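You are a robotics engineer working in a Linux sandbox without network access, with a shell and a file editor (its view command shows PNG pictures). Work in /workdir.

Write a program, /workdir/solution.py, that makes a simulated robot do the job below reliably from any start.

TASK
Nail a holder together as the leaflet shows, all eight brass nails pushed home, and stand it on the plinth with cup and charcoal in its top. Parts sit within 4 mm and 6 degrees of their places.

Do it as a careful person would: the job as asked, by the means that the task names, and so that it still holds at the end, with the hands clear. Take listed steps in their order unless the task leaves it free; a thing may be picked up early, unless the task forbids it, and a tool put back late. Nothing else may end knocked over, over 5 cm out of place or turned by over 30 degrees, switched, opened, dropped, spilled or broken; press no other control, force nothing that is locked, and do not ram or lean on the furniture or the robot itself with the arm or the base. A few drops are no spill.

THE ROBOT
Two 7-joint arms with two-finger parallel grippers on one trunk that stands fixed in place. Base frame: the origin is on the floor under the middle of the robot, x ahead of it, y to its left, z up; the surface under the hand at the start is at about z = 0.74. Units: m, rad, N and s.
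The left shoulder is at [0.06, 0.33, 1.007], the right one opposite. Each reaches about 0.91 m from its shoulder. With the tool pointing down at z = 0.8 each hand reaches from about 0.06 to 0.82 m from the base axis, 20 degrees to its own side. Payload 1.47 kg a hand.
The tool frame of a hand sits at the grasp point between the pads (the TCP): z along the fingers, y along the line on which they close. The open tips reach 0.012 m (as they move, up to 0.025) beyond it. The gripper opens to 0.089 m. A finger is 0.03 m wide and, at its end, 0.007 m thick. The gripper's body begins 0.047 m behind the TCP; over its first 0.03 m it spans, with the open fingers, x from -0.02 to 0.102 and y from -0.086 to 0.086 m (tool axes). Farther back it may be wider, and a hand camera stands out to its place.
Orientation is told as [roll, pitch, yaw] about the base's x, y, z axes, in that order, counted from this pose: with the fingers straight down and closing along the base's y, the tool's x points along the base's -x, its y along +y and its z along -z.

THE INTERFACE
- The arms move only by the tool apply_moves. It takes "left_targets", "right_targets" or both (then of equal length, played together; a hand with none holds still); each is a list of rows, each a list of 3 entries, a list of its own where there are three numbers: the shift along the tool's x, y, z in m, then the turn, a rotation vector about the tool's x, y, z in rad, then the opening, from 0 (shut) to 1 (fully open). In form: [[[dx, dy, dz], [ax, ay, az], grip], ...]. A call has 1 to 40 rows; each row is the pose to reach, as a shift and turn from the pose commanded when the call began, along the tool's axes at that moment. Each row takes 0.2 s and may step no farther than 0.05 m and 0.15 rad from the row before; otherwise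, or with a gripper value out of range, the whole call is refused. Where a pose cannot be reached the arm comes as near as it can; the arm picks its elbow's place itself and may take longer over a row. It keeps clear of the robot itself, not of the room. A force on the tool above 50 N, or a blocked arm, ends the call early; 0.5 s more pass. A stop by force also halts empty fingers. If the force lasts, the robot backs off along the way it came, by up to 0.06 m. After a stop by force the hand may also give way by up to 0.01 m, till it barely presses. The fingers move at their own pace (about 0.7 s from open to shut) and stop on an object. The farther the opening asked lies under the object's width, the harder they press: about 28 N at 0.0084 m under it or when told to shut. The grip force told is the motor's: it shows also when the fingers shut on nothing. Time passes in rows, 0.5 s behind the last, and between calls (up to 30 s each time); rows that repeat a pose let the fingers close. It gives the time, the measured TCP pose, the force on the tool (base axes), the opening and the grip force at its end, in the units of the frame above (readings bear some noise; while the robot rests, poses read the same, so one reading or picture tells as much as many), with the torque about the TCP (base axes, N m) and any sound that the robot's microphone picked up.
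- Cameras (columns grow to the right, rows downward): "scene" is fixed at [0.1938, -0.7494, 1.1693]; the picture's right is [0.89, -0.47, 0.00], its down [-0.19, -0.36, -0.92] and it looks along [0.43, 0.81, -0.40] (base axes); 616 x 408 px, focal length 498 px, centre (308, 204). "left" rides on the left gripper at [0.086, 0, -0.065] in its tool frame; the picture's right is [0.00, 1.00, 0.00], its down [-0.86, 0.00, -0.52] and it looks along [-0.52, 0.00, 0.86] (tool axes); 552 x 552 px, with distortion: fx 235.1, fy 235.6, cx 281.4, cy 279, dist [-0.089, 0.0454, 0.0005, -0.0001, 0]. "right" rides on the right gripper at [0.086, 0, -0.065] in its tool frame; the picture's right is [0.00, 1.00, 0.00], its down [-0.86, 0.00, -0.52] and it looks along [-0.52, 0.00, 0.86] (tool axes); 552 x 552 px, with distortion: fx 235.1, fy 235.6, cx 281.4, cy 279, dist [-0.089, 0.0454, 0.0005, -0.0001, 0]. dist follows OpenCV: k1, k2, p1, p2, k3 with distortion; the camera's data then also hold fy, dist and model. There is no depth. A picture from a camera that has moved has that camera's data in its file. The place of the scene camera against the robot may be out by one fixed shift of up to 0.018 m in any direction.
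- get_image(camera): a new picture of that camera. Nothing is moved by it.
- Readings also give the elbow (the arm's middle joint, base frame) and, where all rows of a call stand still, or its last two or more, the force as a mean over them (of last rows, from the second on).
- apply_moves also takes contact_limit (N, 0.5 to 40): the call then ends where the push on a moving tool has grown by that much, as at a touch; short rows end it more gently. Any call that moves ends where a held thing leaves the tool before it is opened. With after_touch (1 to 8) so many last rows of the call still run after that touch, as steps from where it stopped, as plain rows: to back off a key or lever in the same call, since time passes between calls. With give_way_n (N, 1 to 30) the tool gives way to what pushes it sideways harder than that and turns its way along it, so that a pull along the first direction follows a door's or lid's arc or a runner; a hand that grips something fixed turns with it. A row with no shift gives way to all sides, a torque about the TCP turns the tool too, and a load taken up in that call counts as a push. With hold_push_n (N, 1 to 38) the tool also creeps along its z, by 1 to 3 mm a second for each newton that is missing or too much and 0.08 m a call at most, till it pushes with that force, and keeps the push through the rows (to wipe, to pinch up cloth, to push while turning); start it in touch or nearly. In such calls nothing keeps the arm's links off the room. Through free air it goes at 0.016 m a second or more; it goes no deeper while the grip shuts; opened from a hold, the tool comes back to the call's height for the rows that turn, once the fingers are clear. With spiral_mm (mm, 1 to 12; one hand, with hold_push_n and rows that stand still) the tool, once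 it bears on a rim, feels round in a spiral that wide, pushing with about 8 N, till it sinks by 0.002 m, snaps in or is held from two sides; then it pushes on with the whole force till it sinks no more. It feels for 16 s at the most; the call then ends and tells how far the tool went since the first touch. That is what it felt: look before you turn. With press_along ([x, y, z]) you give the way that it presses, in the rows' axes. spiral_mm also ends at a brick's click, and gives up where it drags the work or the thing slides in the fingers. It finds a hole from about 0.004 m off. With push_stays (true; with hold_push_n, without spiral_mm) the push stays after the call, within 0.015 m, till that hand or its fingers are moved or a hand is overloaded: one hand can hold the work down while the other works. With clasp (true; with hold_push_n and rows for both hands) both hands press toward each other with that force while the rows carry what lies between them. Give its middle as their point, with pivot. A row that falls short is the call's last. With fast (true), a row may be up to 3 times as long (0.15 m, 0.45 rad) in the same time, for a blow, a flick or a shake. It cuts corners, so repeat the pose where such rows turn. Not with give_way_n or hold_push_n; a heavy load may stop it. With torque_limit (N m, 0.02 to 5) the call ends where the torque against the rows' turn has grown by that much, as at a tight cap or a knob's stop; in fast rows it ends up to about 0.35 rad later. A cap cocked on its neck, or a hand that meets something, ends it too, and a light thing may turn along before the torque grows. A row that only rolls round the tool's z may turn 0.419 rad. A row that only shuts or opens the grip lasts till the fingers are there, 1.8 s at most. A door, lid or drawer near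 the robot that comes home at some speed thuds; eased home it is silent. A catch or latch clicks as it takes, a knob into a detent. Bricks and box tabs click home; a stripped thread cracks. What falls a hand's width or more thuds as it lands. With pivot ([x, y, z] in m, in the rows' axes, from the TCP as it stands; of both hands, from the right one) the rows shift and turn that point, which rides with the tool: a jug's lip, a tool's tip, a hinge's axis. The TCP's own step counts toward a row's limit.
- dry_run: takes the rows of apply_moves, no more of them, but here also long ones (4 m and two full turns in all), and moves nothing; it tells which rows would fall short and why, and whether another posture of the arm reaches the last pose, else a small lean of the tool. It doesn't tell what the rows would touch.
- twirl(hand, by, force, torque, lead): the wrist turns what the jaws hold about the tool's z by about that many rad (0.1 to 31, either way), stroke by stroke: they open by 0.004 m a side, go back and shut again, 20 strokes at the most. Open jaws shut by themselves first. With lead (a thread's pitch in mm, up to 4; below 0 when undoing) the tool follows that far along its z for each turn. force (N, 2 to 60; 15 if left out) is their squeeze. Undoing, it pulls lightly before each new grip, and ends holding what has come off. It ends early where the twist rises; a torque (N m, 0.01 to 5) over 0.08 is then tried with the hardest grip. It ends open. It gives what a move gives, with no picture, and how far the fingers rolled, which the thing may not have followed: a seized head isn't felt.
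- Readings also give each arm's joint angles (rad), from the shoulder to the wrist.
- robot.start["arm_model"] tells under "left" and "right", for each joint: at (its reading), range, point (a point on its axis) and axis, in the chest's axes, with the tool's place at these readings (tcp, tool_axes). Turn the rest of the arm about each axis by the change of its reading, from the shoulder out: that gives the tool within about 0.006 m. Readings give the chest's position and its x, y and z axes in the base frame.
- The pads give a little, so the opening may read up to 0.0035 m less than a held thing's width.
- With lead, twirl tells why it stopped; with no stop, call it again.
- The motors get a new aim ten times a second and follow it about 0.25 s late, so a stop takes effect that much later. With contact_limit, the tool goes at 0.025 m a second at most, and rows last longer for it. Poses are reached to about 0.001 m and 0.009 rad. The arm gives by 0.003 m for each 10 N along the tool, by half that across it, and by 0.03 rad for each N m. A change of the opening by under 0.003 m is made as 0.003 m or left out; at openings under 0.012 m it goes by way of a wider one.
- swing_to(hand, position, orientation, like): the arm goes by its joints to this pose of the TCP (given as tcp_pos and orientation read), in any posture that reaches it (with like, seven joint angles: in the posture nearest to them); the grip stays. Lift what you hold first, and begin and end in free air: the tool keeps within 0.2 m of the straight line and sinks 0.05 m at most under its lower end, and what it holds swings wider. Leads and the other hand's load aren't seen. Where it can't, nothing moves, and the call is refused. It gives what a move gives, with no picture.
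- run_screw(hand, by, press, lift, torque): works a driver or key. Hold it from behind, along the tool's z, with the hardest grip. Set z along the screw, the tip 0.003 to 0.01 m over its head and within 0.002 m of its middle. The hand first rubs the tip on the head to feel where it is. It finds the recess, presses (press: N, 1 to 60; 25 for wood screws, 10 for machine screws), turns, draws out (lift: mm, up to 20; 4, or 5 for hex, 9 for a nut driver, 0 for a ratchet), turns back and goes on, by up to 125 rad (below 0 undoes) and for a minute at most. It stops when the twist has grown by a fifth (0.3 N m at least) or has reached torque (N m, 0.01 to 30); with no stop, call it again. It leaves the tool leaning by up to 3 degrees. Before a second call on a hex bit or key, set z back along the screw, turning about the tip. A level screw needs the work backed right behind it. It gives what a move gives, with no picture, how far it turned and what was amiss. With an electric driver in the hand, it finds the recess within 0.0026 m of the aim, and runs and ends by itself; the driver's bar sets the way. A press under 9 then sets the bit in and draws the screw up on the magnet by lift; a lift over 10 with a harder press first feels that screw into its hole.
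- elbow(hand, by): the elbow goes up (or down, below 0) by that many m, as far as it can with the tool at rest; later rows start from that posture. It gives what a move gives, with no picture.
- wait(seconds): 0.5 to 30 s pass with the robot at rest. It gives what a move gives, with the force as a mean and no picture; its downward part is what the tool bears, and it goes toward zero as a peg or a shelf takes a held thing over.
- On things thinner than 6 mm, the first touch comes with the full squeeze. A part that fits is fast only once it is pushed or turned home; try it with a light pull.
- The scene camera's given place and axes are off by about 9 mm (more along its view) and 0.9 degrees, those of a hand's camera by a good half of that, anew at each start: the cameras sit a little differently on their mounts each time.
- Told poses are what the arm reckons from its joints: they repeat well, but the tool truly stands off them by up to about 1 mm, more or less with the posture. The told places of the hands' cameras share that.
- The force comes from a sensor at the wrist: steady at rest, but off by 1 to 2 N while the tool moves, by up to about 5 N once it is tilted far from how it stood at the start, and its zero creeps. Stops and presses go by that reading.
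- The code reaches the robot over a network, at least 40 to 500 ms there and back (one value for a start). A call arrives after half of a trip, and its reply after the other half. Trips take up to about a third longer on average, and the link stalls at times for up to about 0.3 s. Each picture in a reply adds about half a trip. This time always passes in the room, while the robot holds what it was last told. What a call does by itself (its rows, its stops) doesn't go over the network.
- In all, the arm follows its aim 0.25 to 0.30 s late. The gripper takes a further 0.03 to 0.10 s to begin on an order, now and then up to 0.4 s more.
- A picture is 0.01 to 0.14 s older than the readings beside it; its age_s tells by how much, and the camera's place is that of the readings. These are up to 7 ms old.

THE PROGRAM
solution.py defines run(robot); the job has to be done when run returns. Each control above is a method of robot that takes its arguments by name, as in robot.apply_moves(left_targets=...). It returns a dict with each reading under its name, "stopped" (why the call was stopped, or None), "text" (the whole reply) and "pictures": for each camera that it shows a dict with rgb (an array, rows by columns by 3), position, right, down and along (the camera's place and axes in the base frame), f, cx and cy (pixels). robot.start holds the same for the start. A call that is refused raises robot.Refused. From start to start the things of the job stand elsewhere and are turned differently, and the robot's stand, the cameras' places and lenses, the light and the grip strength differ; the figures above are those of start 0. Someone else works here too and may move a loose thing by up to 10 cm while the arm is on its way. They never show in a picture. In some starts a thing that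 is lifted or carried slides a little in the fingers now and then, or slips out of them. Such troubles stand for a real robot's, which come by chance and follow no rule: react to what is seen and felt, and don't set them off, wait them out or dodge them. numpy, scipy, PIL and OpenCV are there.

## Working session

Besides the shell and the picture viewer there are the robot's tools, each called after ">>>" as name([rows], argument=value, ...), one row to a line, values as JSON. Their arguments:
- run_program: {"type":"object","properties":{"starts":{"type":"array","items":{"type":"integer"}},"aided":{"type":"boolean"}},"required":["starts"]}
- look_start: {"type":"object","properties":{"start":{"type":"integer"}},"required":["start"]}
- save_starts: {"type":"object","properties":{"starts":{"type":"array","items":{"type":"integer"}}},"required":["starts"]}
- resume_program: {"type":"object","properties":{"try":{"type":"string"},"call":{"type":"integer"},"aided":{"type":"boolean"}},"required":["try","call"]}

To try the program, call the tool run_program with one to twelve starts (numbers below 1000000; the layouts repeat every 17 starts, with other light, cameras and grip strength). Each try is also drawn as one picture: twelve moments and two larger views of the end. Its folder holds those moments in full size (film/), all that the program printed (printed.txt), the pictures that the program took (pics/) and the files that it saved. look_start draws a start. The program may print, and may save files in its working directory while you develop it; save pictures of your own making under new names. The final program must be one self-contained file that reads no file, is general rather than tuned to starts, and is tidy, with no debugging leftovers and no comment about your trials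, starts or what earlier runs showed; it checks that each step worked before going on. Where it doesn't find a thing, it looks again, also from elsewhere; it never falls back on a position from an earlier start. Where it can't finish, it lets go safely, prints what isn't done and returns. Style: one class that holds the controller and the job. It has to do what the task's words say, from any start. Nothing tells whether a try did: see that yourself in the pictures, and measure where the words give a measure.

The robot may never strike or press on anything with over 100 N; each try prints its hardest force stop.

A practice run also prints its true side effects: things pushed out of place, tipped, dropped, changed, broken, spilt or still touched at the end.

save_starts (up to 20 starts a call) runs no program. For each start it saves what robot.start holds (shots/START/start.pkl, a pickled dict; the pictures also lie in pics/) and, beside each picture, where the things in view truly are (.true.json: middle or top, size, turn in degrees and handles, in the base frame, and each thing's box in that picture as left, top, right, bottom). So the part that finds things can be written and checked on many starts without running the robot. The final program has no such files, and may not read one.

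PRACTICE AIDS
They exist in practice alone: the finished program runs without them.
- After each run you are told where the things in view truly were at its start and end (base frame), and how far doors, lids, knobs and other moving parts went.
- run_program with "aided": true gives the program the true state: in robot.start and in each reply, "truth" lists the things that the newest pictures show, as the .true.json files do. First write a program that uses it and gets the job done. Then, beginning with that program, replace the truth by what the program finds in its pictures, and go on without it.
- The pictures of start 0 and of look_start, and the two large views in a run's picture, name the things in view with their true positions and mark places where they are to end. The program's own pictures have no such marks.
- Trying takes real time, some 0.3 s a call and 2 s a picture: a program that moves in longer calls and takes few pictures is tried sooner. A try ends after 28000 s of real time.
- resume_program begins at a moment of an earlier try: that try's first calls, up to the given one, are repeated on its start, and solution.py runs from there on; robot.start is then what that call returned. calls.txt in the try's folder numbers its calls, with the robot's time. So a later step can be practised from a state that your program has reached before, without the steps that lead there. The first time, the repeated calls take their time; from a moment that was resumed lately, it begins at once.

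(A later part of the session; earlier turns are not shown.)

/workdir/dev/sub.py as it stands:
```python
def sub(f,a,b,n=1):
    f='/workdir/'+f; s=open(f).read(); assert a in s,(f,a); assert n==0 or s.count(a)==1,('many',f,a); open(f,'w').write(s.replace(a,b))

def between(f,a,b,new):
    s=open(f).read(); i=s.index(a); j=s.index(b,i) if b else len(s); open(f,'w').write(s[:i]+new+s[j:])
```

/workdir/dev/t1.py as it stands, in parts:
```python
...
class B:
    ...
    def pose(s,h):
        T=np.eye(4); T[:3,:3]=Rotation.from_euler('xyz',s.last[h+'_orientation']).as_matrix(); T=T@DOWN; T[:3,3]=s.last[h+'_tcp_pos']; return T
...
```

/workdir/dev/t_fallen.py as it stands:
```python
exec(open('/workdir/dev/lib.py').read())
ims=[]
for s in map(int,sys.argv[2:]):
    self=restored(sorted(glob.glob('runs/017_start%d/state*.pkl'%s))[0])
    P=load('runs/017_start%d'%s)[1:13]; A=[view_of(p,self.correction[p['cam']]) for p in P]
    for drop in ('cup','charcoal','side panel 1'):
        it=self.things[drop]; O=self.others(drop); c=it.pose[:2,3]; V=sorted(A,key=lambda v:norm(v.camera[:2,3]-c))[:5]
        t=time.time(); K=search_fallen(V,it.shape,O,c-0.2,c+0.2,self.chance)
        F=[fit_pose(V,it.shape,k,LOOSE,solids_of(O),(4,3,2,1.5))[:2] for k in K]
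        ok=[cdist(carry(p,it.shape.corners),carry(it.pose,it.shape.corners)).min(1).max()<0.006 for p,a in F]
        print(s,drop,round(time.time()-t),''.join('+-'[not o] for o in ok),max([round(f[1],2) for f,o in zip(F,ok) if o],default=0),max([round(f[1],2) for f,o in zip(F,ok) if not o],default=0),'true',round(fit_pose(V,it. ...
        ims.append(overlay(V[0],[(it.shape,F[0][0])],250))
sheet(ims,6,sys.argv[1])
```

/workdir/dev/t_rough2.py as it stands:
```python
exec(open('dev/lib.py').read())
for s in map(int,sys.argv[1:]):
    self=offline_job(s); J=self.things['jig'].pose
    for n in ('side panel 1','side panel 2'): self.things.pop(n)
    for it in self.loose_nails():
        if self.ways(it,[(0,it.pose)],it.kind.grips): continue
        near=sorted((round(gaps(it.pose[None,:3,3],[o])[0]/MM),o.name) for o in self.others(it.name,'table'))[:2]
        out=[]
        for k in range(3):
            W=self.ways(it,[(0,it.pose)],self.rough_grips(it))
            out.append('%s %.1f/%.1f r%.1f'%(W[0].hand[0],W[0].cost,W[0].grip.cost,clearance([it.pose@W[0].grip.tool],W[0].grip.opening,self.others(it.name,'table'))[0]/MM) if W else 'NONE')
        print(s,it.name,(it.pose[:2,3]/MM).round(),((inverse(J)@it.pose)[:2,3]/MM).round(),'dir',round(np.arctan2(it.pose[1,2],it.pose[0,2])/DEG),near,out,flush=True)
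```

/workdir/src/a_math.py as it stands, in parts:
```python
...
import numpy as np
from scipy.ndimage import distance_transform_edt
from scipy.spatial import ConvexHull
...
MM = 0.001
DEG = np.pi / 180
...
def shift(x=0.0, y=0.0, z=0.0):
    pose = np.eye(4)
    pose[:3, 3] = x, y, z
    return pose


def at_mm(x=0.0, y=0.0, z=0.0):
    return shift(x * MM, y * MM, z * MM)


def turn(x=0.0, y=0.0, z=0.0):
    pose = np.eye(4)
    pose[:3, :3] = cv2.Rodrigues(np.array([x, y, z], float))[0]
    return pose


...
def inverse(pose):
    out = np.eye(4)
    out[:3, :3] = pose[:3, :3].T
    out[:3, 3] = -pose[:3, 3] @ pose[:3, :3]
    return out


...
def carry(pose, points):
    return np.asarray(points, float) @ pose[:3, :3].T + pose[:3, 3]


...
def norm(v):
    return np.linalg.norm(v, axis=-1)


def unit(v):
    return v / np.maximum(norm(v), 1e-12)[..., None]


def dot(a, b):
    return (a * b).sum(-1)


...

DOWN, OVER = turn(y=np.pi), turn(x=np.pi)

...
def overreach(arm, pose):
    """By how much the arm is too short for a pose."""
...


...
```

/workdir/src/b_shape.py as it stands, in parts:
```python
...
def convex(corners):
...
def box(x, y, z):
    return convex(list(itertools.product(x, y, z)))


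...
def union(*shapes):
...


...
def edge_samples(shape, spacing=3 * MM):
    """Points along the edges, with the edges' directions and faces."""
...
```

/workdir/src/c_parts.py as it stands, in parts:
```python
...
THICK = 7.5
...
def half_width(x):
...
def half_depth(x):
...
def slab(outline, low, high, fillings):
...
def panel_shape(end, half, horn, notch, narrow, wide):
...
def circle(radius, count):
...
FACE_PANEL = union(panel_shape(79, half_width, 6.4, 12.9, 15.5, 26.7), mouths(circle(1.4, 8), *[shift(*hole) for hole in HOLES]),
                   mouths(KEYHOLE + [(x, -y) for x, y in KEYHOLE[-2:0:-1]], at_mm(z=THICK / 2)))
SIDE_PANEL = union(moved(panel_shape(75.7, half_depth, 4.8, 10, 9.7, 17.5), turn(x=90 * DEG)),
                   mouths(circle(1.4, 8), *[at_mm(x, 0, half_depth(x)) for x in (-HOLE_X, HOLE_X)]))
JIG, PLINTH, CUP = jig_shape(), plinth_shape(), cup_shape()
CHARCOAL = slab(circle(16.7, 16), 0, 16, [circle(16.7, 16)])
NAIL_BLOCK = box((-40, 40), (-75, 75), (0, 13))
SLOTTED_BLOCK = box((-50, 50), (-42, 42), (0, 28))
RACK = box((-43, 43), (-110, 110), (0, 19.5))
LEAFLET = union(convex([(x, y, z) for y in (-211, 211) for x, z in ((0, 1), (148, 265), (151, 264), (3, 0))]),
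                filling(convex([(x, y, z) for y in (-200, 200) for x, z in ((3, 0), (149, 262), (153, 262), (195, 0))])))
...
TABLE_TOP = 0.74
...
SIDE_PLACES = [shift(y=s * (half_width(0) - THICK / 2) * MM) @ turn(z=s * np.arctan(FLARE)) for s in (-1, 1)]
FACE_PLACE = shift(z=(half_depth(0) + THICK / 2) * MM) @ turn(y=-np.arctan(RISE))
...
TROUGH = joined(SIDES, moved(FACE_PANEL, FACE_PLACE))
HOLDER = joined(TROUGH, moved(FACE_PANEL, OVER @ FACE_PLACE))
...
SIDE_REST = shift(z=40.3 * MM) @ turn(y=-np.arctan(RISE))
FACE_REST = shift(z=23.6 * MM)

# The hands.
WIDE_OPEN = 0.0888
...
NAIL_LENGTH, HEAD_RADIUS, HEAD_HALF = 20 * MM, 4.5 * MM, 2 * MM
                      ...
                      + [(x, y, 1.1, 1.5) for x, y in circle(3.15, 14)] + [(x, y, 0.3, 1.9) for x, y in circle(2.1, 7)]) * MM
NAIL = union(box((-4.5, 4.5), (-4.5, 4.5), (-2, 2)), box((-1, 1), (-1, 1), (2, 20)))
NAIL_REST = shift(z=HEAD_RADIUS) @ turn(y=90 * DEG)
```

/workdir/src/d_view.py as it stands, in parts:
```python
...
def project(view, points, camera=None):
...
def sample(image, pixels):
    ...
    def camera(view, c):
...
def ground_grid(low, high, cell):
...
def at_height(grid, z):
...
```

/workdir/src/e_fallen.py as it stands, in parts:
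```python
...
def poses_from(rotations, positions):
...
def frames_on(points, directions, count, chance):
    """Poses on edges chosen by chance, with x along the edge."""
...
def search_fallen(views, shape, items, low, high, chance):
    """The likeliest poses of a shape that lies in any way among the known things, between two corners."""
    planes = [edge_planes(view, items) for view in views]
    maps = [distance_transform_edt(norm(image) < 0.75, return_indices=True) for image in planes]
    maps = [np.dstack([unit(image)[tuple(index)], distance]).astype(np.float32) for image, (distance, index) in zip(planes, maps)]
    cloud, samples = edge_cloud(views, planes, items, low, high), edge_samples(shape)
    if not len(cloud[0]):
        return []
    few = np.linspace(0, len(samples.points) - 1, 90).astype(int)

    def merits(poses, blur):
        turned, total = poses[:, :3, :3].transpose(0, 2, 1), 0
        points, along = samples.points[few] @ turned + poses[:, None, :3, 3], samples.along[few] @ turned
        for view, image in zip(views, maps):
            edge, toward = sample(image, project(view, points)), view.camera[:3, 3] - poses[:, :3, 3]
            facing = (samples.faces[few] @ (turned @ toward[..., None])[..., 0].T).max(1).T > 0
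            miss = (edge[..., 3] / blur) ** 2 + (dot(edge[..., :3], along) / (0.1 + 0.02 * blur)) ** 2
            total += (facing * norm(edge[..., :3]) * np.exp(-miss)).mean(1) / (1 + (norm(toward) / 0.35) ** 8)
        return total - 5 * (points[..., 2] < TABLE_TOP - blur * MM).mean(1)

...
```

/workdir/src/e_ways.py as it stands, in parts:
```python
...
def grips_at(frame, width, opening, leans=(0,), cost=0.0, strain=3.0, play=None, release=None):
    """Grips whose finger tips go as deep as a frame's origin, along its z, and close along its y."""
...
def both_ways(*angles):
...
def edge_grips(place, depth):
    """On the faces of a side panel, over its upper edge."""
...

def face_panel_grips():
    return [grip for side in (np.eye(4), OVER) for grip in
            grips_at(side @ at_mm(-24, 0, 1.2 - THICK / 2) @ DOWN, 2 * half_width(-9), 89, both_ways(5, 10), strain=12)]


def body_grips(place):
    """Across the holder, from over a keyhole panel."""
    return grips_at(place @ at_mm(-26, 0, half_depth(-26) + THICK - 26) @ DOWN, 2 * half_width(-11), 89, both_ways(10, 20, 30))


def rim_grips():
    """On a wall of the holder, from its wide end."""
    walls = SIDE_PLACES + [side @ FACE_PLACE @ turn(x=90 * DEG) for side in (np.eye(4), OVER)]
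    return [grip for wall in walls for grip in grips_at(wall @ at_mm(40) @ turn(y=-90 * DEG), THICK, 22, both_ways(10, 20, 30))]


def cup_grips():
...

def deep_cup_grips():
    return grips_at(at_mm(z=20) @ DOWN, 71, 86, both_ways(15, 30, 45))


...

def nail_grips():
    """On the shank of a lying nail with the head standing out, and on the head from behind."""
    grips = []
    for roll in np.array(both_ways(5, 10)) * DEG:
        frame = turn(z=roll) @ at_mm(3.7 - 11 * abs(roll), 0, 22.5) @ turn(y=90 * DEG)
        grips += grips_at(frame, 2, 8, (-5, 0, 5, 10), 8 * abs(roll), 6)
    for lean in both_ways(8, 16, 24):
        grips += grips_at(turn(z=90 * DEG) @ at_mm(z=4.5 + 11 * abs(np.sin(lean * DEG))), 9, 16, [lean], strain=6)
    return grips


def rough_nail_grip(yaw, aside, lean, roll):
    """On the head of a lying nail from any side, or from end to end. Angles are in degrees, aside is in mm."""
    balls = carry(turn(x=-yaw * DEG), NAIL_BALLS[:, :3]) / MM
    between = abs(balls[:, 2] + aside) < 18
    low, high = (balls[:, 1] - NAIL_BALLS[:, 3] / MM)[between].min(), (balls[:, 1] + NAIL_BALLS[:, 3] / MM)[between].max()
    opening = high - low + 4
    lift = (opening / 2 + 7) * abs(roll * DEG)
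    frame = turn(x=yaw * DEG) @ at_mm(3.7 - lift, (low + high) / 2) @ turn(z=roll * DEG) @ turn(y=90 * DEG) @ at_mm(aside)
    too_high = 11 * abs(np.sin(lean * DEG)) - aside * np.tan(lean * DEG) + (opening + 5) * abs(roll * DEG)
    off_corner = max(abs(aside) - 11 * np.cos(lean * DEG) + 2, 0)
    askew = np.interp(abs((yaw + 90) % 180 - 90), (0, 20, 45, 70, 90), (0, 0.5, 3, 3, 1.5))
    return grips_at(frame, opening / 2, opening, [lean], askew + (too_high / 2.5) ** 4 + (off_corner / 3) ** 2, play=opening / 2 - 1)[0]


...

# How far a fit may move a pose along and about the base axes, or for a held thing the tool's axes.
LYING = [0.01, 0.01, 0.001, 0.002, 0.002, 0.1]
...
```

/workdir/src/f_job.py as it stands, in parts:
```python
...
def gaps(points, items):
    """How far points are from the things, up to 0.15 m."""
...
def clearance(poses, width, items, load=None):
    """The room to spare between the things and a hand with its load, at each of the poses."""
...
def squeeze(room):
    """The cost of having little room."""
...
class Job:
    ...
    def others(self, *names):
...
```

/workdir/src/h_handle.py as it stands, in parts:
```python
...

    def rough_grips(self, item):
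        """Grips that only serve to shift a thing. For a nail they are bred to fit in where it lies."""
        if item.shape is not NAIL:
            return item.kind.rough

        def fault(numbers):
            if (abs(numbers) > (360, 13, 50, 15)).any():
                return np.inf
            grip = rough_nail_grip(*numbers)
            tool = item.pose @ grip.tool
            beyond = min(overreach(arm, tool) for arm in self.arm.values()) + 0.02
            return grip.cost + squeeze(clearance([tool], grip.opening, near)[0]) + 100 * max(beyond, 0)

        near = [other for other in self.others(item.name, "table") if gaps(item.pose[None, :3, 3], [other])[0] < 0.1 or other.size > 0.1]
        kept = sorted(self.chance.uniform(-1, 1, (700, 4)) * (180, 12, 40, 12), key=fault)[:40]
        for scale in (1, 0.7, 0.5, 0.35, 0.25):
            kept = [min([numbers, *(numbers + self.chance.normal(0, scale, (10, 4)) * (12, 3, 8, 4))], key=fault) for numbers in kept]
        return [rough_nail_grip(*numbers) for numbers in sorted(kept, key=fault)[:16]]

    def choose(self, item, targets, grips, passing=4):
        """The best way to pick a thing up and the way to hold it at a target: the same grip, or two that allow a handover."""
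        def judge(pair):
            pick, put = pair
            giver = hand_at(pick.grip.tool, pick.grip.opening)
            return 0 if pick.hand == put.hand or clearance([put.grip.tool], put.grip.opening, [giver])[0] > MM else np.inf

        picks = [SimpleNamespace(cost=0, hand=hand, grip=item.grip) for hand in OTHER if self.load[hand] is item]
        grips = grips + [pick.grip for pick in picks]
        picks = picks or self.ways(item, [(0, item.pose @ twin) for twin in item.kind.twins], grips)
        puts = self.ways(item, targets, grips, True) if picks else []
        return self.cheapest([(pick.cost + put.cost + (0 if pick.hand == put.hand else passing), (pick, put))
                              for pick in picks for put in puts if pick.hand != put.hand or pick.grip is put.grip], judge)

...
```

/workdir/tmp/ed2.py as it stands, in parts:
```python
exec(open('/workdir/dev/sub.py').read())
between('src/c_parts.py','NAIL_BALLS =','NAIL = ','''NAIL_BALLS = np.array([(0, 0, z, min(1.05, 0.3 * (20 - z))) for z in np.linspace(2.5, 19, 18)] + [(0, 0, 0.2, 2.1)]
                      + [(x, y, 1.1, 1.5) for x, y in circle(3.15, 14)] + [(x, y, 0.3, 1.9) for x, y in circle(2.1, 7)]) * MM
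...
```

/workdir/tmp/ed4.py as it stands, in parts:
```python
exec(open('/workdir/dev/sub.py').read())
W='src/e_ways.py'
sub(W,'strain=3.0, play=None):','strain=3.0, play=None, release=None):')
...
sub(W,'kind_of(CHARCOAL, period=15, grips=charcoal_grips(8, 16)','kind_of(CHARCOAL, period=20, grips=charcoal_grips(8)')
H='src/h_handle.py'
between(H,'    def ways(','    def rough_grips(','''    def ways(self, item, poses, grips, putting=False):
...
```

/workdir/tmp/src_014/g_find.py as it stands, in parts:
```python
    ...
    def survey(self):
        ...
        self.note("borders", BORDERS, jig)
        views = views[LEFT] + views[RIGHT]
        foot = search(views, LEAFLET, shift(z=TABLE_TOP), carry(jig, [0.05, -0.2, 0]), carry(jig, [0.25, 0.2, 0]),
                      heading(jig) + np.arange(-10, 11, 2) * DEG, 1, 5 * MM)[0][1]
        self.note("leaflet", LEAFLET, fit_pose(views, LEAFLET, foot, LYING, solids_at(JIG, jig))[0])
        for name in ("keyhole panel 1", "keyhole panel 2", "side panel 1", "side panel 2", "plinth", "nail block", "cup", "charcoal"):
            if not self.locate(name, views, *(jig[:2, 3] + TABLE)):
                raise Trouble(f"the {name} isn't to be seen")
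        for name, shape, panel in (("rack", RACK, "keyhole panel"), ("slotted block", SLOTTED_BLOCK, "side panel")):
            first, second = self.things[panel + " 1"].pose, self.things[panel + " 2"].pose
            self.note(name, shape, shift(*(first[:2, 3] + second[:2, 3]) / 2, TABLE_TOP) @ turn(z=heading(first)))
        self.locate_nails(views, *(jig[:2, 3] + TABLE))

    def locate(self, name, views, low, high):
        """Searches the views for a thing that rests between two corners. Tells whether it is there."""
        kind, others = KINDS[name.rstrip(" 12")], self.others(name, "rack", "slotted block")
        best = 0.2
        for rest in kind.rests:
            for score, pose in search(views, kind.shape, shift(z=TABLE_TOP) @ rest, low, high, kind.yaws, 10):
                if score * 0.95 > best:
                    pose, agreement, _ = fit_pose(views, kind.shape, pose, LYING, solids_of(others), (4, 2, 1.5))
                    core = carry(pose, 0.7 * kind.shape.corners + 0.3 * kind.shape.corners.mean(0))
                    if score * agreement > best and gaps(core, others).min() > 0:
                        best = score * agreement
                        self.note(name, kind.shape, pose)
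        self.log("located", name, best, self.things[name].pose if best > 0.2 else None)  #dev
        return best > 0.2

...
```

View /workdir/tmp/m.png

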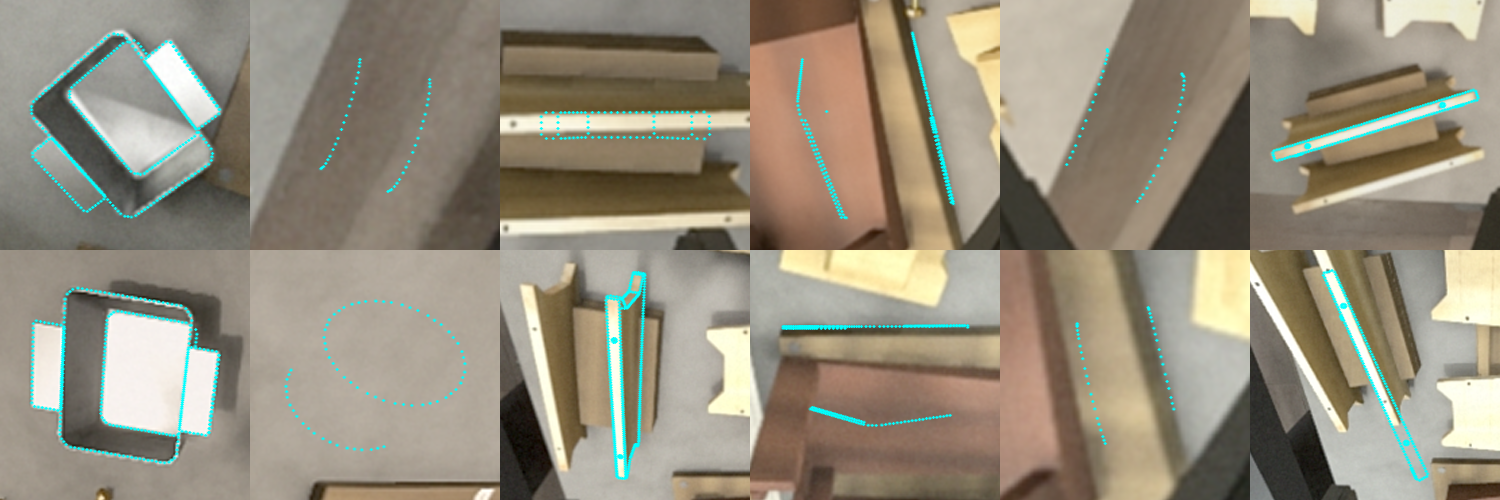

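```bash
cd /workdir && python3 - <<'E'
exec(open('/workdir/dev/sub.py').read())
f='src/e_fallen.py'
sub(f,'''        return total - 5 * (points[..., 2] < TABLE_TOP - blur * MM).mean(1)''','''        lowest = map_coordinates(air, (points - grid[0, 0, 0]).T[::-1] / cell, order=1, mode="nearest").min(0)
        return total / (1 + (lowest / MM / (blur + 3)) ** 4)''')
sub(f,'''    few = np.linspace(0, len(samples.points) - 1, 90).astype(int)
''','''    few, cell = np.linspace(0, len(samples.points) - 1, 90).astype(int), 5 * MM
    grid = np.array([at_height(ground_grid(low, high, cell), TABLE_TOP + z) for z in np.arange(-0.03, 0.2, cell)])
    air = gaps(grid, items)
''')
sub('src/a_math.py','import distance_transform_edt','import distance_transform_edt, map_coordinates')
E
dev/T dev/t_fallen.py tmp/m.png 0 2 4 5 -- tmp/n.png 6 8 12 16
```

```text
0 cup 16 ++++++++++++++++ 0.67 0 true 0.67 [ 1. -1.  1.] [  -0.    0. -179.]
0 charcoal 13 ++++++++++++++++ 0.72 0 true 0.71 [ 0.  0. 16.] [-180.    0.   48.]
0 side panel 1 15 ---------------- 0 0.52 true 0.86 [ 13. -13.  59.] [-34.  46. 155.]
2 cup 14 -----+-----+--+- 0.73 0.4 true 0.74 [163. 192.  62.] [ 169.  -47. -139.]
2 charcoal 14 ++++-+++++++-+++ 0.76 0.25 true 0.75 [ 0. -0. 16.] [180.   0.  77.]
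2 side panel 1 14 ---------------- 0 0.69 true 0.8 [-1. 10.  6.] [-155.    2.    2.]
4 cup 14 ++++++++++++++-+ 0.8 0.3 true 0.8 [ 0. -1. -0.] [  0.  -0. 180.]
4 charcoal 12 ---------------- 0 0.43 true 0.89 [-26. 190.  24.] [126.  -3.  82.]
4 side panel 1 14 ---------------- 0 0.59 true 0.82 [-9. -7. 18.] [15. -1.  2.]
5 cup 14 ---------------- 0 0.49 true 0.7 [227.  31.  76.] [131.  -9. -86.]
5 charcoal 13 ---------------- 0 0.45 true 0.71 [ 74. 165.  27.] [120.   5. -16.]
5 side panel 1 14 ---------------- 0 0.55 true 0.89 [-52. -15.  51.] [-143.   35.   25.]
6 cup 14 ++++++++++++++-- 0.72 0.34 true 0.72 [0. 0. 0.] [ -1.   0. 180.]
6 charcoal 14 ++++++++++++++++ 0.73 0 true 0.73 [-0.  0. 16.] [179.  -1.  70.]
6 side panel 1 15 ---------------- 0 0.48 true 0.82 [-15.  -4.  20.] [18. -1.  0.]
8 cup 13 ---------------- 0 0.43 true 0.74 [ 161. -179.   28.] [-53. -12. -71.]
8 charcoal 13 ---------------- 0 0.39 true 0.85 [ 91. 175.  26.] [118. -20. -27.]
8 side panel 1 13 ---------------- 0 0.64 true 0.83 [-10.   6.   6.] [17.  6.  3.]
12 cup 14 ---------------- 0 0.42 true 0.75 [-160.  149.   61.] [-143.  -68. -123.]
12 charcoal 13 ++++++++++++++++ 0.8 0 true 0.8 [-0.  0. 16.] [-180.   -1. -118.]
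12 side panel 1 14 ---------------- 0 0.46 true 0.65 [-2.  4. 19.] [22. -2.  1.]
16 cup 13 ---------------- 0 0.39 true 0.67 [  29. -119.   16.] [  8. -66.  96.]
16 charcoal 13 ++++++-+++++++++ 0.62 0.59 true 0.62 [-2.  1. 18.] [-176.    4.   37.]
16 side panel 1 13 ---------------- 0 0.44 true 0.69 [-10.  -3.  33.] [-154.  -23.   -8.]
```

```bash
cd /workdir && python3 - <<'E'
exec(open('/workdir/dev/sub.py').read())
f='src/e_fallen.py'
s=open(f).read()
s=s[:s.index('    air = gaps(grid, items)')]+'''    stands = [item for item in items if item.name in STANDS]
    air = np.minimum(gaps(grid, [item for item in items if item.name not in STANDS]), gaps(grid, stands).clip(0))

    def merits(poses, blur):
        turned, total, weights = poses[:, :3, :3].transpose(0, 2, 1), 0, 0.5
        points, along = samples.points[few] @ turned + poses[:, None, :3, 3], samples.along[few] @ turned
        for view, image in zip(views, maps):
            edge, toward = sample(image, project(view, points)), view.camera[:3, 3] - poses[:, :3, 3]
            facing = (samples.faces[few] @ (turned @ toward[..., None])[..., 0].T).max(1).T > 0
            miss = (edge[..., 3] / blur) ** 2 + (dot(edge[..., :3], along) / (0.1 + 0.02 * blur)) ** 2
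            weight = norm(edge[..., :3]) / (1 + (norm(toward)[:, None] / 0.35) ** 8)
            total, weights = total + (weight * facing * np.exp(-miss)).mean(1), weights + weight.mean(1)
        lowest = map_coordinates(air, (points - grid[0, 0, 0]).T[::-1] / cell, order=1, mode="nearest").min(0)
        return total / weights / (1 + (lowest / MM / (blur + 3)) ** 4)

    def best_of(poses, merit, count):
        rivals = ((cdist(poses[:, :3, 3], poses[:, :3, 3]) < 15 * MM) & (merit > merit[:, None])).sum(1)
        return poses[np.argsort(-merit * 0.95 ** rivals)[:count]]

    batches = (frames_on(*cloud, 4000, chance) @ np.linalg.inv(frames_on(samples.points, samples.along, 4000, chance)) for _ in range(20))
    kept = np.vstack([poses[np.argsort(-merits(poses, 7))[:60]] for poses in batches])
    kept = best_of(kept, merits(kept, 7), 360)
    for blur in (7, 6, 5, 5, 4, 4, 3, 3, 2.5, 2.5, 2, 2):
        steps = (chance.normal(0, blur * MM / 2, (len(kept), 30, 6)) * np.linspace(0, 1.4, 30)[:, None]).reshape(-1, 6)
        turns = Rotation.from_rotvec(1.5 * steps[:, 3:] / norm(shape.corners).mean()).as_matrix()
        poses = np.repeat(kept, 30, 0) @ poses_from(turns, steps[:, :3])
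        merit = merits(poses, blur).reshape(-1, 30)
        kept = best_of(poses[30 * np.arange(len(kept)) + merit.argmax(1)], merit.max(1), int(0.8 * len(kept)))
    return list(kept)
'''
open(f,'w').write(s)
sub(f,'np.dstack([unit(image)[tuple(index)], distance]).astype(np.float32) for image, (distance, index) in zip(planes, maps)]','np.dstack([unit(image)[tuple(index)] * view.free[..., None], distance]).astype(np.float32)\n            for view, image, (distance, index) in zip(views, planes, maps)]')
sub('src/c_parts.py','LEAFLET = union(','STANDS = {"rack": (RACK, "keyhole panel"), "slotted block": (SLOTTED_BLOCK, "side panel")}\nLEAFLET = union(')
sub('src/g_find.py','for name, shape, panel in (("rack", RACK, "keyhole panel"), ("slotted block", SLOTTED_BLOCK, "side panel")):','for name, (shape, panel) in STANDS.items():')
sub('src/g_find.py','self.others(name, "rack", "slotted block")','self.others(name, *STANDS)')
E
dev/T dev/t_fallen.py tmp/m.png 0 2 4 5 -- tmp/n.png 6 8 12 16
```

```text
0 cup 19 +++++-+---+---------+-- 0.67 0.54 true 0.67 [ 1. -1.  1.] [   0.    0. -179.]
0 charcoal 16 +++++++++++-++-----+--- 0.71 0.38 true 0.71 [ 0.  0. 16.] [-180.   -0.   71.]
0 side panel 1 17 ----------------------- 0 0.67 true 0.86 [19. -3. 35.] [-59.  63. 125.]
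2 cup 17 --+-----+---+---------- 0.72 0.59 true 0.74 [176.  37. 162.] [106.  -6. -35.]
2 charcoal 17 ++--++--+-----++--+---- 0.76 0.43 true 0.75 [ 0. -1. -0.] [  1.   0. 146.]
2 side panel 1 17 ----------------------- 0 0.71 true 0.8 [31. -6. 42.] [-106.   63.   74.]
4 cup 17 +-+-+-+-----+----+----- 0.8 0.69 true 0.8 [ 0. -1. -0.] [  0.  -0. 180.]
4 charcoal 16 +++--+++-----+--+--+--- 0.9 0.45 true 0.89 [-0. -0. 15.] [180.   1. 166.]
4 side panel 1 18 +------+---------+----- 0.82 0.62 true 0.82 [-0. -0. -0.] [-180.   -0.   -0.]
5 cup 17 +---+-------+---------- 0.7 0.41 true 0.7 [-1. -1. -1.] [-1.  1. -1.]
5 charcoal 16 ----------------------- 0 0.5 true 0.71 [149. 127.  13.] [ 59.  25. 155.]
5 side panel 1 17 ----------------------- 0 0.62 true 0.89 [-0. 13.  2.] [-154.    0.    2.]
6 cup 18 ++++-+--------+-------+ 0.72 0.71 true 0.72 [0. 0. 0.] [ -1.   0. 180.]
6 charcoal 17 ++++++++++++-++++-+---+ 0.73 0.45 true 0.73 [ 0.  0. -0.] [  0.   0. 135.]
6 side panel 1 18 ----------------------- 0 0.59 true 0.82 [-2. 10.  1.] [20. -0.  1.]
8 cup 17 ---------+------------- 0.75 0.44 true 0.74 [ 227. -142.   60.] [-174.  -54. -159.]
8 charcoal 16 -------++-----+-------- 0.86 0.57 true 0.85 [158. 155.  22.] [-117.   10.  162.]
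8 side panel 1 17 ----------------------- 0 0.72 true 0.83 [1. 7. 3.] [-163.   -2.    0.]
12 cup 17 +---------------------- 0.75 0.58 true 0.75 [ 0. -1. -0.] [  1.  -0. 180.]
12 charcoal 16 ++++-++++-++-+--+---+-- 0.8 0.64 true 0.8 [-0.  0. 16.] [ 180.   -0. -141.]
12 side panel 1 18 +--+----+-------------- 0.65 0.49 true 0.65 [ 0. -0.  1.] [0. 0. 0.]
16 cup 16 ----+--------+--------- 0.67 0.52 true 0.67 [  13. -123.   18.] [ 17. -65.  88.]
16 charcoal 16 ++++-+-++-+--+-+-----+- 0.63 0.32 true 0.62 [-3.  1.  2.] [  2.  -3. 127.]
16 side panel 1 17 ----------------------- 0 0.56 true 0.69 [ 16. -21.  58.] [-36.  53. 151.]
```

```bash
cd /workdir && grep -c aside runs/01[3-7]*/log.txt | grep -v ":0"; python3 - <<'E'
exec(open('/workdir/dev/sub.py').read())
f='src/c_parts.py'
sub(f,'NAIL = union(box((-4.5, 4.5), (-4.5, 4.5), (-2, 2)), box((-1, 1), (-1, 1), (2, 20)))',
 'NAIL = union(convex([(x, y, z) for x, y in circle(4.5, 12) for z in (-1.5, 2)]), box((-1, 1), (-1, 1), (2, 20)))')
f='src/e_ways.py'
between(f,'def deep_cup_grips():','def nail_grips():','''def grips_round(spans, beyond):
    """From all sides on each (frame, width), closing along the frame's y, with the tips so many mm beyond its origin."""
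    return [grip for (frame, width), angle in itertools.product(spans, np.arange(16) * np.pi / 8)
            for grip in grips_at(frame @ turn(y=angle) @ at_mm(z=beyond), width, width + 13, cost=3 + 30 * abs(frame[0, 3]))]


def panel_grips(half, xs, place=np.eye(4)):
    """All round a panel that lies in the x-z plane of its place: on its faces, and across it at each x."""
    faces = [at_mm(x, 0, side * (half(x) - 10)) for x in (-50, -15, 15, 50) for side in (-1, 1)] + [at_mm(-55), at_mm(55)]
    return (grips_round([(place @ frame, THICK) for frame in faces], 8) +
            grips_round([(place @ at_mm(x) @ ON_EDGE, 2 * half(x + 12)) for x in xs], 2.6))


def tube_grips(depth):
    """All round the trough or the holder: across its width, and across its depth, which is so much more than a side panel's."""
    return grips_round([(at_mm(-26, 0, z), 2 * half_width(-13)) for z in (-18, 18)] +
                       [(at_mm(x, y, THICK - depth / 2) @ ON_EDGE, 2 * half_depth(x + 13) + depth) for x in (-25, 10) for y in (-32, 32)], 10)


''')
between(f,'def rough_nail_grip(','# How far a fit may move','''def rough_grip(pose, points, numbers):
    """A grip from above on whatever comes between the fingers of a thing that has these points.

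    The numbers are the tips' x and y from the thing, their height over the table, yaw, lean, roll, and the opening to spare.
    """
    x, y, height, yaw, lean, roll, spare = numbers
    tips, opening = shift(*pose[:2, 3] + (x, y)) @ turn(z=yaw) @ turn(roll, lean) @ DOWN, 0
    for _ in range(3):
        tips[2, 3] = TABLE_TOP + max(height, 0.8 * MM) + 11 * MM * abs(tips[2, 0]) + (opening / 2 + 7 * MM) * abs(tips[2, 1])
        local = carry(inverse(tips) @ pose, points)
        between, firm = (local[(abs(local[:, 0]) < (15.5 - 2 * rim) * MM) & (local[:, 2] < -rim * MM)] for rim in (-1, 2.5))
        if not len(firm):
            return None
        low, high = between[:, 1].min(), between[:, 1].max()
        tips, opening = tips @ shift(y=(low + high) / 2), high - low + max(spare, 4 * MM)
    across = between[between[:, 1] > high - 0.5 * MM].mean(0) - between[between[:, 1] < low + 0.5 * MM].mean(0)
    cost = (3 + 6 * np.arccos(unit(across)[1]) ** 2 + 2 * np.log1p((high - low - np.ptp(firm[:, 1])) / MM)
            + 30 * norm(tips[:2, 3] - pose[:2, 3]) + 5 * max(opening - WIDE_OPEN, 0) / MM)
    grip = grips_at(inverse(pose) @ tips, (high - low) / MM, opening / MM, cost=cost)[0]
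    grip.width, grip.play = opening / 2, opening / 2 - MM
    return grip


def kind_of(shape, rest=np.eye(4), period=360, flips=False, grips=(), more=()):
    """A kind of thing: how it rests, after how many degrees it looks the same, whether it does so when turned over,
    its usual grips, and more for when these won't do."""
    twins = [turn(z=yaw * DEG) @ side for yaw in range(0, 180, period) for side in (np.eye(4), OVER)[:1 + flips]]
    return SimpleNamespace(shape=shape, rest=rest, yaws=np.arange(0, period, 4) * DEG, twins=twins, grips=list(grips), all_grips=[*grips, *more])


KINDS = {
    "leaflet": kind_of(LEAFLET),
    "nail block": kind_of(NAIL_BLOCK, period=180),
    "plinth": kind_of(PLINTH, period=180),
    "cup": kind_of(CUP, period=180, grips=cup_grips(), more=grips_round([(at_mm(z=26), 70), (at_mm(z=14) @ turn(z=90 * DEG), 53)], 7)),
    "charcoal": kind_of(CHARCOAL, CHARCOAL_REST, 20, True, grips_at(DOWN, 33, 44, both_ways(8), release=36),
                        grips_round([(np.eye(4), 33), (at_mm(10) @ ON_EDGE, 16)], 3)),
    "side panel": kind_of(SIDE_PANEL, SIDE_REST, 360, True, edge_grips(np.eye(4), 19), panel_grips(half_depth, (-45, 0, 45))),
    "keyhole panel": kind_of(FACE_PANEL, FACE_REST, 360, True, face_panel_grips(), panel_grips(half_width, (-55, -18), ON_EDGE)),
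    "nail": kind_of(NAIL, grips=nail_grips()),
    "trough": kind_of(TROUGH, grips=body_grips(np.eye(4)) + [g for place in SIDE_PLACES for g in edge_grips(place @ OVER, 25)],
                      more=tube_grips(THICK)),
    "holder": kind_of(HOLDER, grips=body_grips(np.eye(4)) + body_grips(OVER) + rim_grips(), more=tube_grips(2 * THICK)),
}

''')
between(f,'def face_panel_grips():','def body_grips','''def face_panel_grips():
    return grips_at(at_mm(-24, 0, 1.2 - THICK / 2) @ DOWN, 2 * half_width(-9), 89, both_ways(5, 10), strain=12)


''')
f='src/c_parts.py'
sub(f,'CHARCOAL = slab(circle(16.7, 16), 0, 16,','CHARCOAL = slab(circle(16.7, 16), -8, 8,')
sub(f,'FACE_REST = shift(z=23.6 * MM)\n','FACE_REST = shift(z=23.6 * MM)\nCHARCOAL_REST = shift(z=8 * MM)\n')
sub(f,'NAIL_REST = shift(z=HEAD_RADIUS) @ turn(y=90 * DEG)\n','')
sub(f,'panel_shape(75.7, half_depth, 4.8, 10, 9.7, 17.5), turn(x=90 * DEG))','panel_shape(75.7, half_depth, 4.8, 10, 9.7, 17.5), ON_EDGE)')
sub('src/a_math.py','DOWN, OVER = turn(y=np.pi), turn(x=np.pi)','DOWN, OVER, ON_EDGE = turn(y=np.pi), turn(x=np.pi), turn(x=np.pi / 2)')
sub('src/e_ways.py','side @ FACE_PLACE @ turn(x=90 * DEG)','side @ FACE_PLACE @ ON_EDGE')

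f='src/h_handle.py'
between(f,'    def rough_grips(self, item):','    def choose(','''    def rough_grips(self, item):
        """Grips that only serve to shift a thing, bred to fit in where it lies."""
        def fault(numbers):
            grip = rough_grip(item.pose, points, numbers)
            if grip is None:
                return np.inf
            tool = item.pose @ grip.tool
            beyond = min(overreach(arm, tool) for arm in self.arm.values()) + 0.02
            room = min(clearance([tool], grip.opening, near)[0], clearance([tool], grip.opening, [item])[0] * 3)
            return grip.cost + norm(numbers[4:6]) + squeeze(room) + 100 * max(beyond, 0)

        near = [other for other in self.others(item.name, "table") if gaps(item.pose[None, :3, 3], [other])[0] < 0.14 or other.size > 0.1]
        points = edge_samples(item.shape, item.size / 30).points
        scale = np.array([item.size, item.size, item.size, 3, 0.7, 0.3, item.size / 4])
        kept = sorted(self.chance.uniform(-1, 1, (1500, 7)) * scale + np.eye(7)[2] * (item.pose[2, 3] - TABLE_TOP), key=fault)[:40]
        for step in (0.2, 0.15, 0.12, 0.1, 0.08, 0.06, 0.04):
            kept = [min([numbers, *(numbers + self.chance.normal(0, step, (12, 7)) * scale.clip(max=1))], key=fault) for numbers in kept]
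        return [rough_grip(item.pose, points, numbers) for numbers in sorted(kept, key=fault)[:16] if fault(numbers) < 12]

''')
sub(f,'for twin in item.kind.twins], grips)','for twin in item.kind.twins[:twins]], grips)')
sub(f,'def choose(self, item, targets, grips, passing=4):','def choose(self, item, targets, grips, passing=4, twins=None):')
E
sed -i 's/if self.ways(it,\[(0,it.pose)\],it.kind.grips): continue/if self.ways(it,[(0,it.pose)],it.kind.grips): continue\n        t0=time.time()/; s/near,out,flush/near,out,round(time.time()-t0),flush/; s/range(3):/range(2):/' dev/t_rough2.py
sed -i "s/'%s %.1f\/%.1f r%.1f'%(W\[0\].hand\[0\],/'o%.0f mis%.0f head%s %s %.1f\/%.1f r%.1f'%(W[0].grip.opening\/MM,np.arcsin(abs(W[0].grip.tool[2,1]))\/DEG,(inverse(W[0].grip.tool)[:3,3]\/MM).round(),W[0].hand[0],/" dev/t_rough2.py
dev/T dev/t_rough2.py 1 2 5 8 11 16 -- 12 13 14 15 | cut -d' ' -f1-3,10- | sed 's/.*\(nail [0-9]\) .*)\] /\1 /'
```

```text
runs/014_start1/log.txt:2
runs/014_start13/log.txt:4
runs/016_start9/log.txt:18
runs/017_start12/log.txt:4
runs/017_start16/log.txt:2
nail 3 ['o13 mis4 head[-2. -0. 22.] r 3.1/3.1 r5.1', 'o13 mis7 head[-2. -0. 22.] r 3.1/3.0 r5.2'] 36
nail 4 ['o13 mis16 head[-8.  0. 22.] r 3.3/3.2 r5.3', 'o13 mis16 head[-8.  0. 22.] r 3.3/3.2 r5.2'] 28
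nail 6 ['o26 mis62 head[ 5.  7. 25.] l 11.1/9.3 r2.0', 'o13 mis58 head[ 6.  1. 26.] l 8.2/6.3 r2.2'] 25
nail 8 ['o16 mis74 head[13.  4. 25.] r 10.1/8.3 r2.4', 'o8 mis76 head[-7.  1. 27.] r 8.8/6.7 r1.7'] 14
nail 6 ['o13 mis18 head[-10.   0.  23.] l 4.1/3.3 r3.6', 'o13 mis21 head[-10.   0.  23.] l 3.8/3.3 r4.1'] 25
nail 7 ['o13 mis59 head[-8. -1. 25.] l 6.7/6.3 r4.4', 'o13 mis56 head[-8. -1. 26.] l 6.5/6.2 r4.7'] 22
nail 6 ['o13 mis10 head[-8. -0. 22.] r 3.3/3.3 r5.0', 'o13 mis17 head[-8. -0. 21.] r 3.3/3.2 r5.3'] 30
nail 3 ['o11 mis73 head[-8.  2. 26.] r 6.3/6.1 r5.2', 'o10 mis69 head[-8.  1. 26.] r 6.1/5.6 r4.5'] 23
nail 3 ['o15 mis4 head[-3.  0. 22.] r 3.1/3.1 r5.5', 'o13 mis3 head[-0. -0. 22.] r 3.0/3.0 r6.2'] 34
nail 6 ['o15 mis21 head[-9. -0. 22.] l 3.3/3.3 r5.0', 'o15 mis21 head[-9. -0. 22.] l 3.3/3.3 r5.5'] 25
nail 8 ['NONE', 'NONE'] 21
nail 1 ['o13 mis1 head[ 0. -0. 22.] l 3.0/3.0 r14.8', 'o13 mis3 head[-0.  0. 22.] l 3.0/3.0 r14.7'] 31
nail 4 ['o13 mis3 head[-0. -0. 21.] r 3.0/3.0 r12.5', 'o15 mis6 head[-0. -0. 21.] r 3.0/3.0 r13.0'] 34
nail 5 ['o13 mis21 head[10. -0. 22.] r 4.3/3.3 r3.4', 'o13 mis22 head[10. -0. 22.] r 4.1/3.3 r3.7'] 21
nail 6 ['o13 mis14 head[-8.  0. 22.] r 3.3/3.3 r15.8', 'o13 mis0 head[-8.  0. 23.] r 3.3/3.2 r41.0'] 20
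nail 5 ['o13 mis3 head[-3. -0. 22.] r 3.1/3.1 r5.2', 'o13 mis1 head[ 3.  0. 22.] r 3.1/3.1 r5.1'] 31
nail 3 ['o13 mis21 head[ 9. -0. 22.] r 3.3/3.3 r5.8', 'o13 mis21 head[10. -0. 21.] r 3.3/3.3 r5.9'] 26
```

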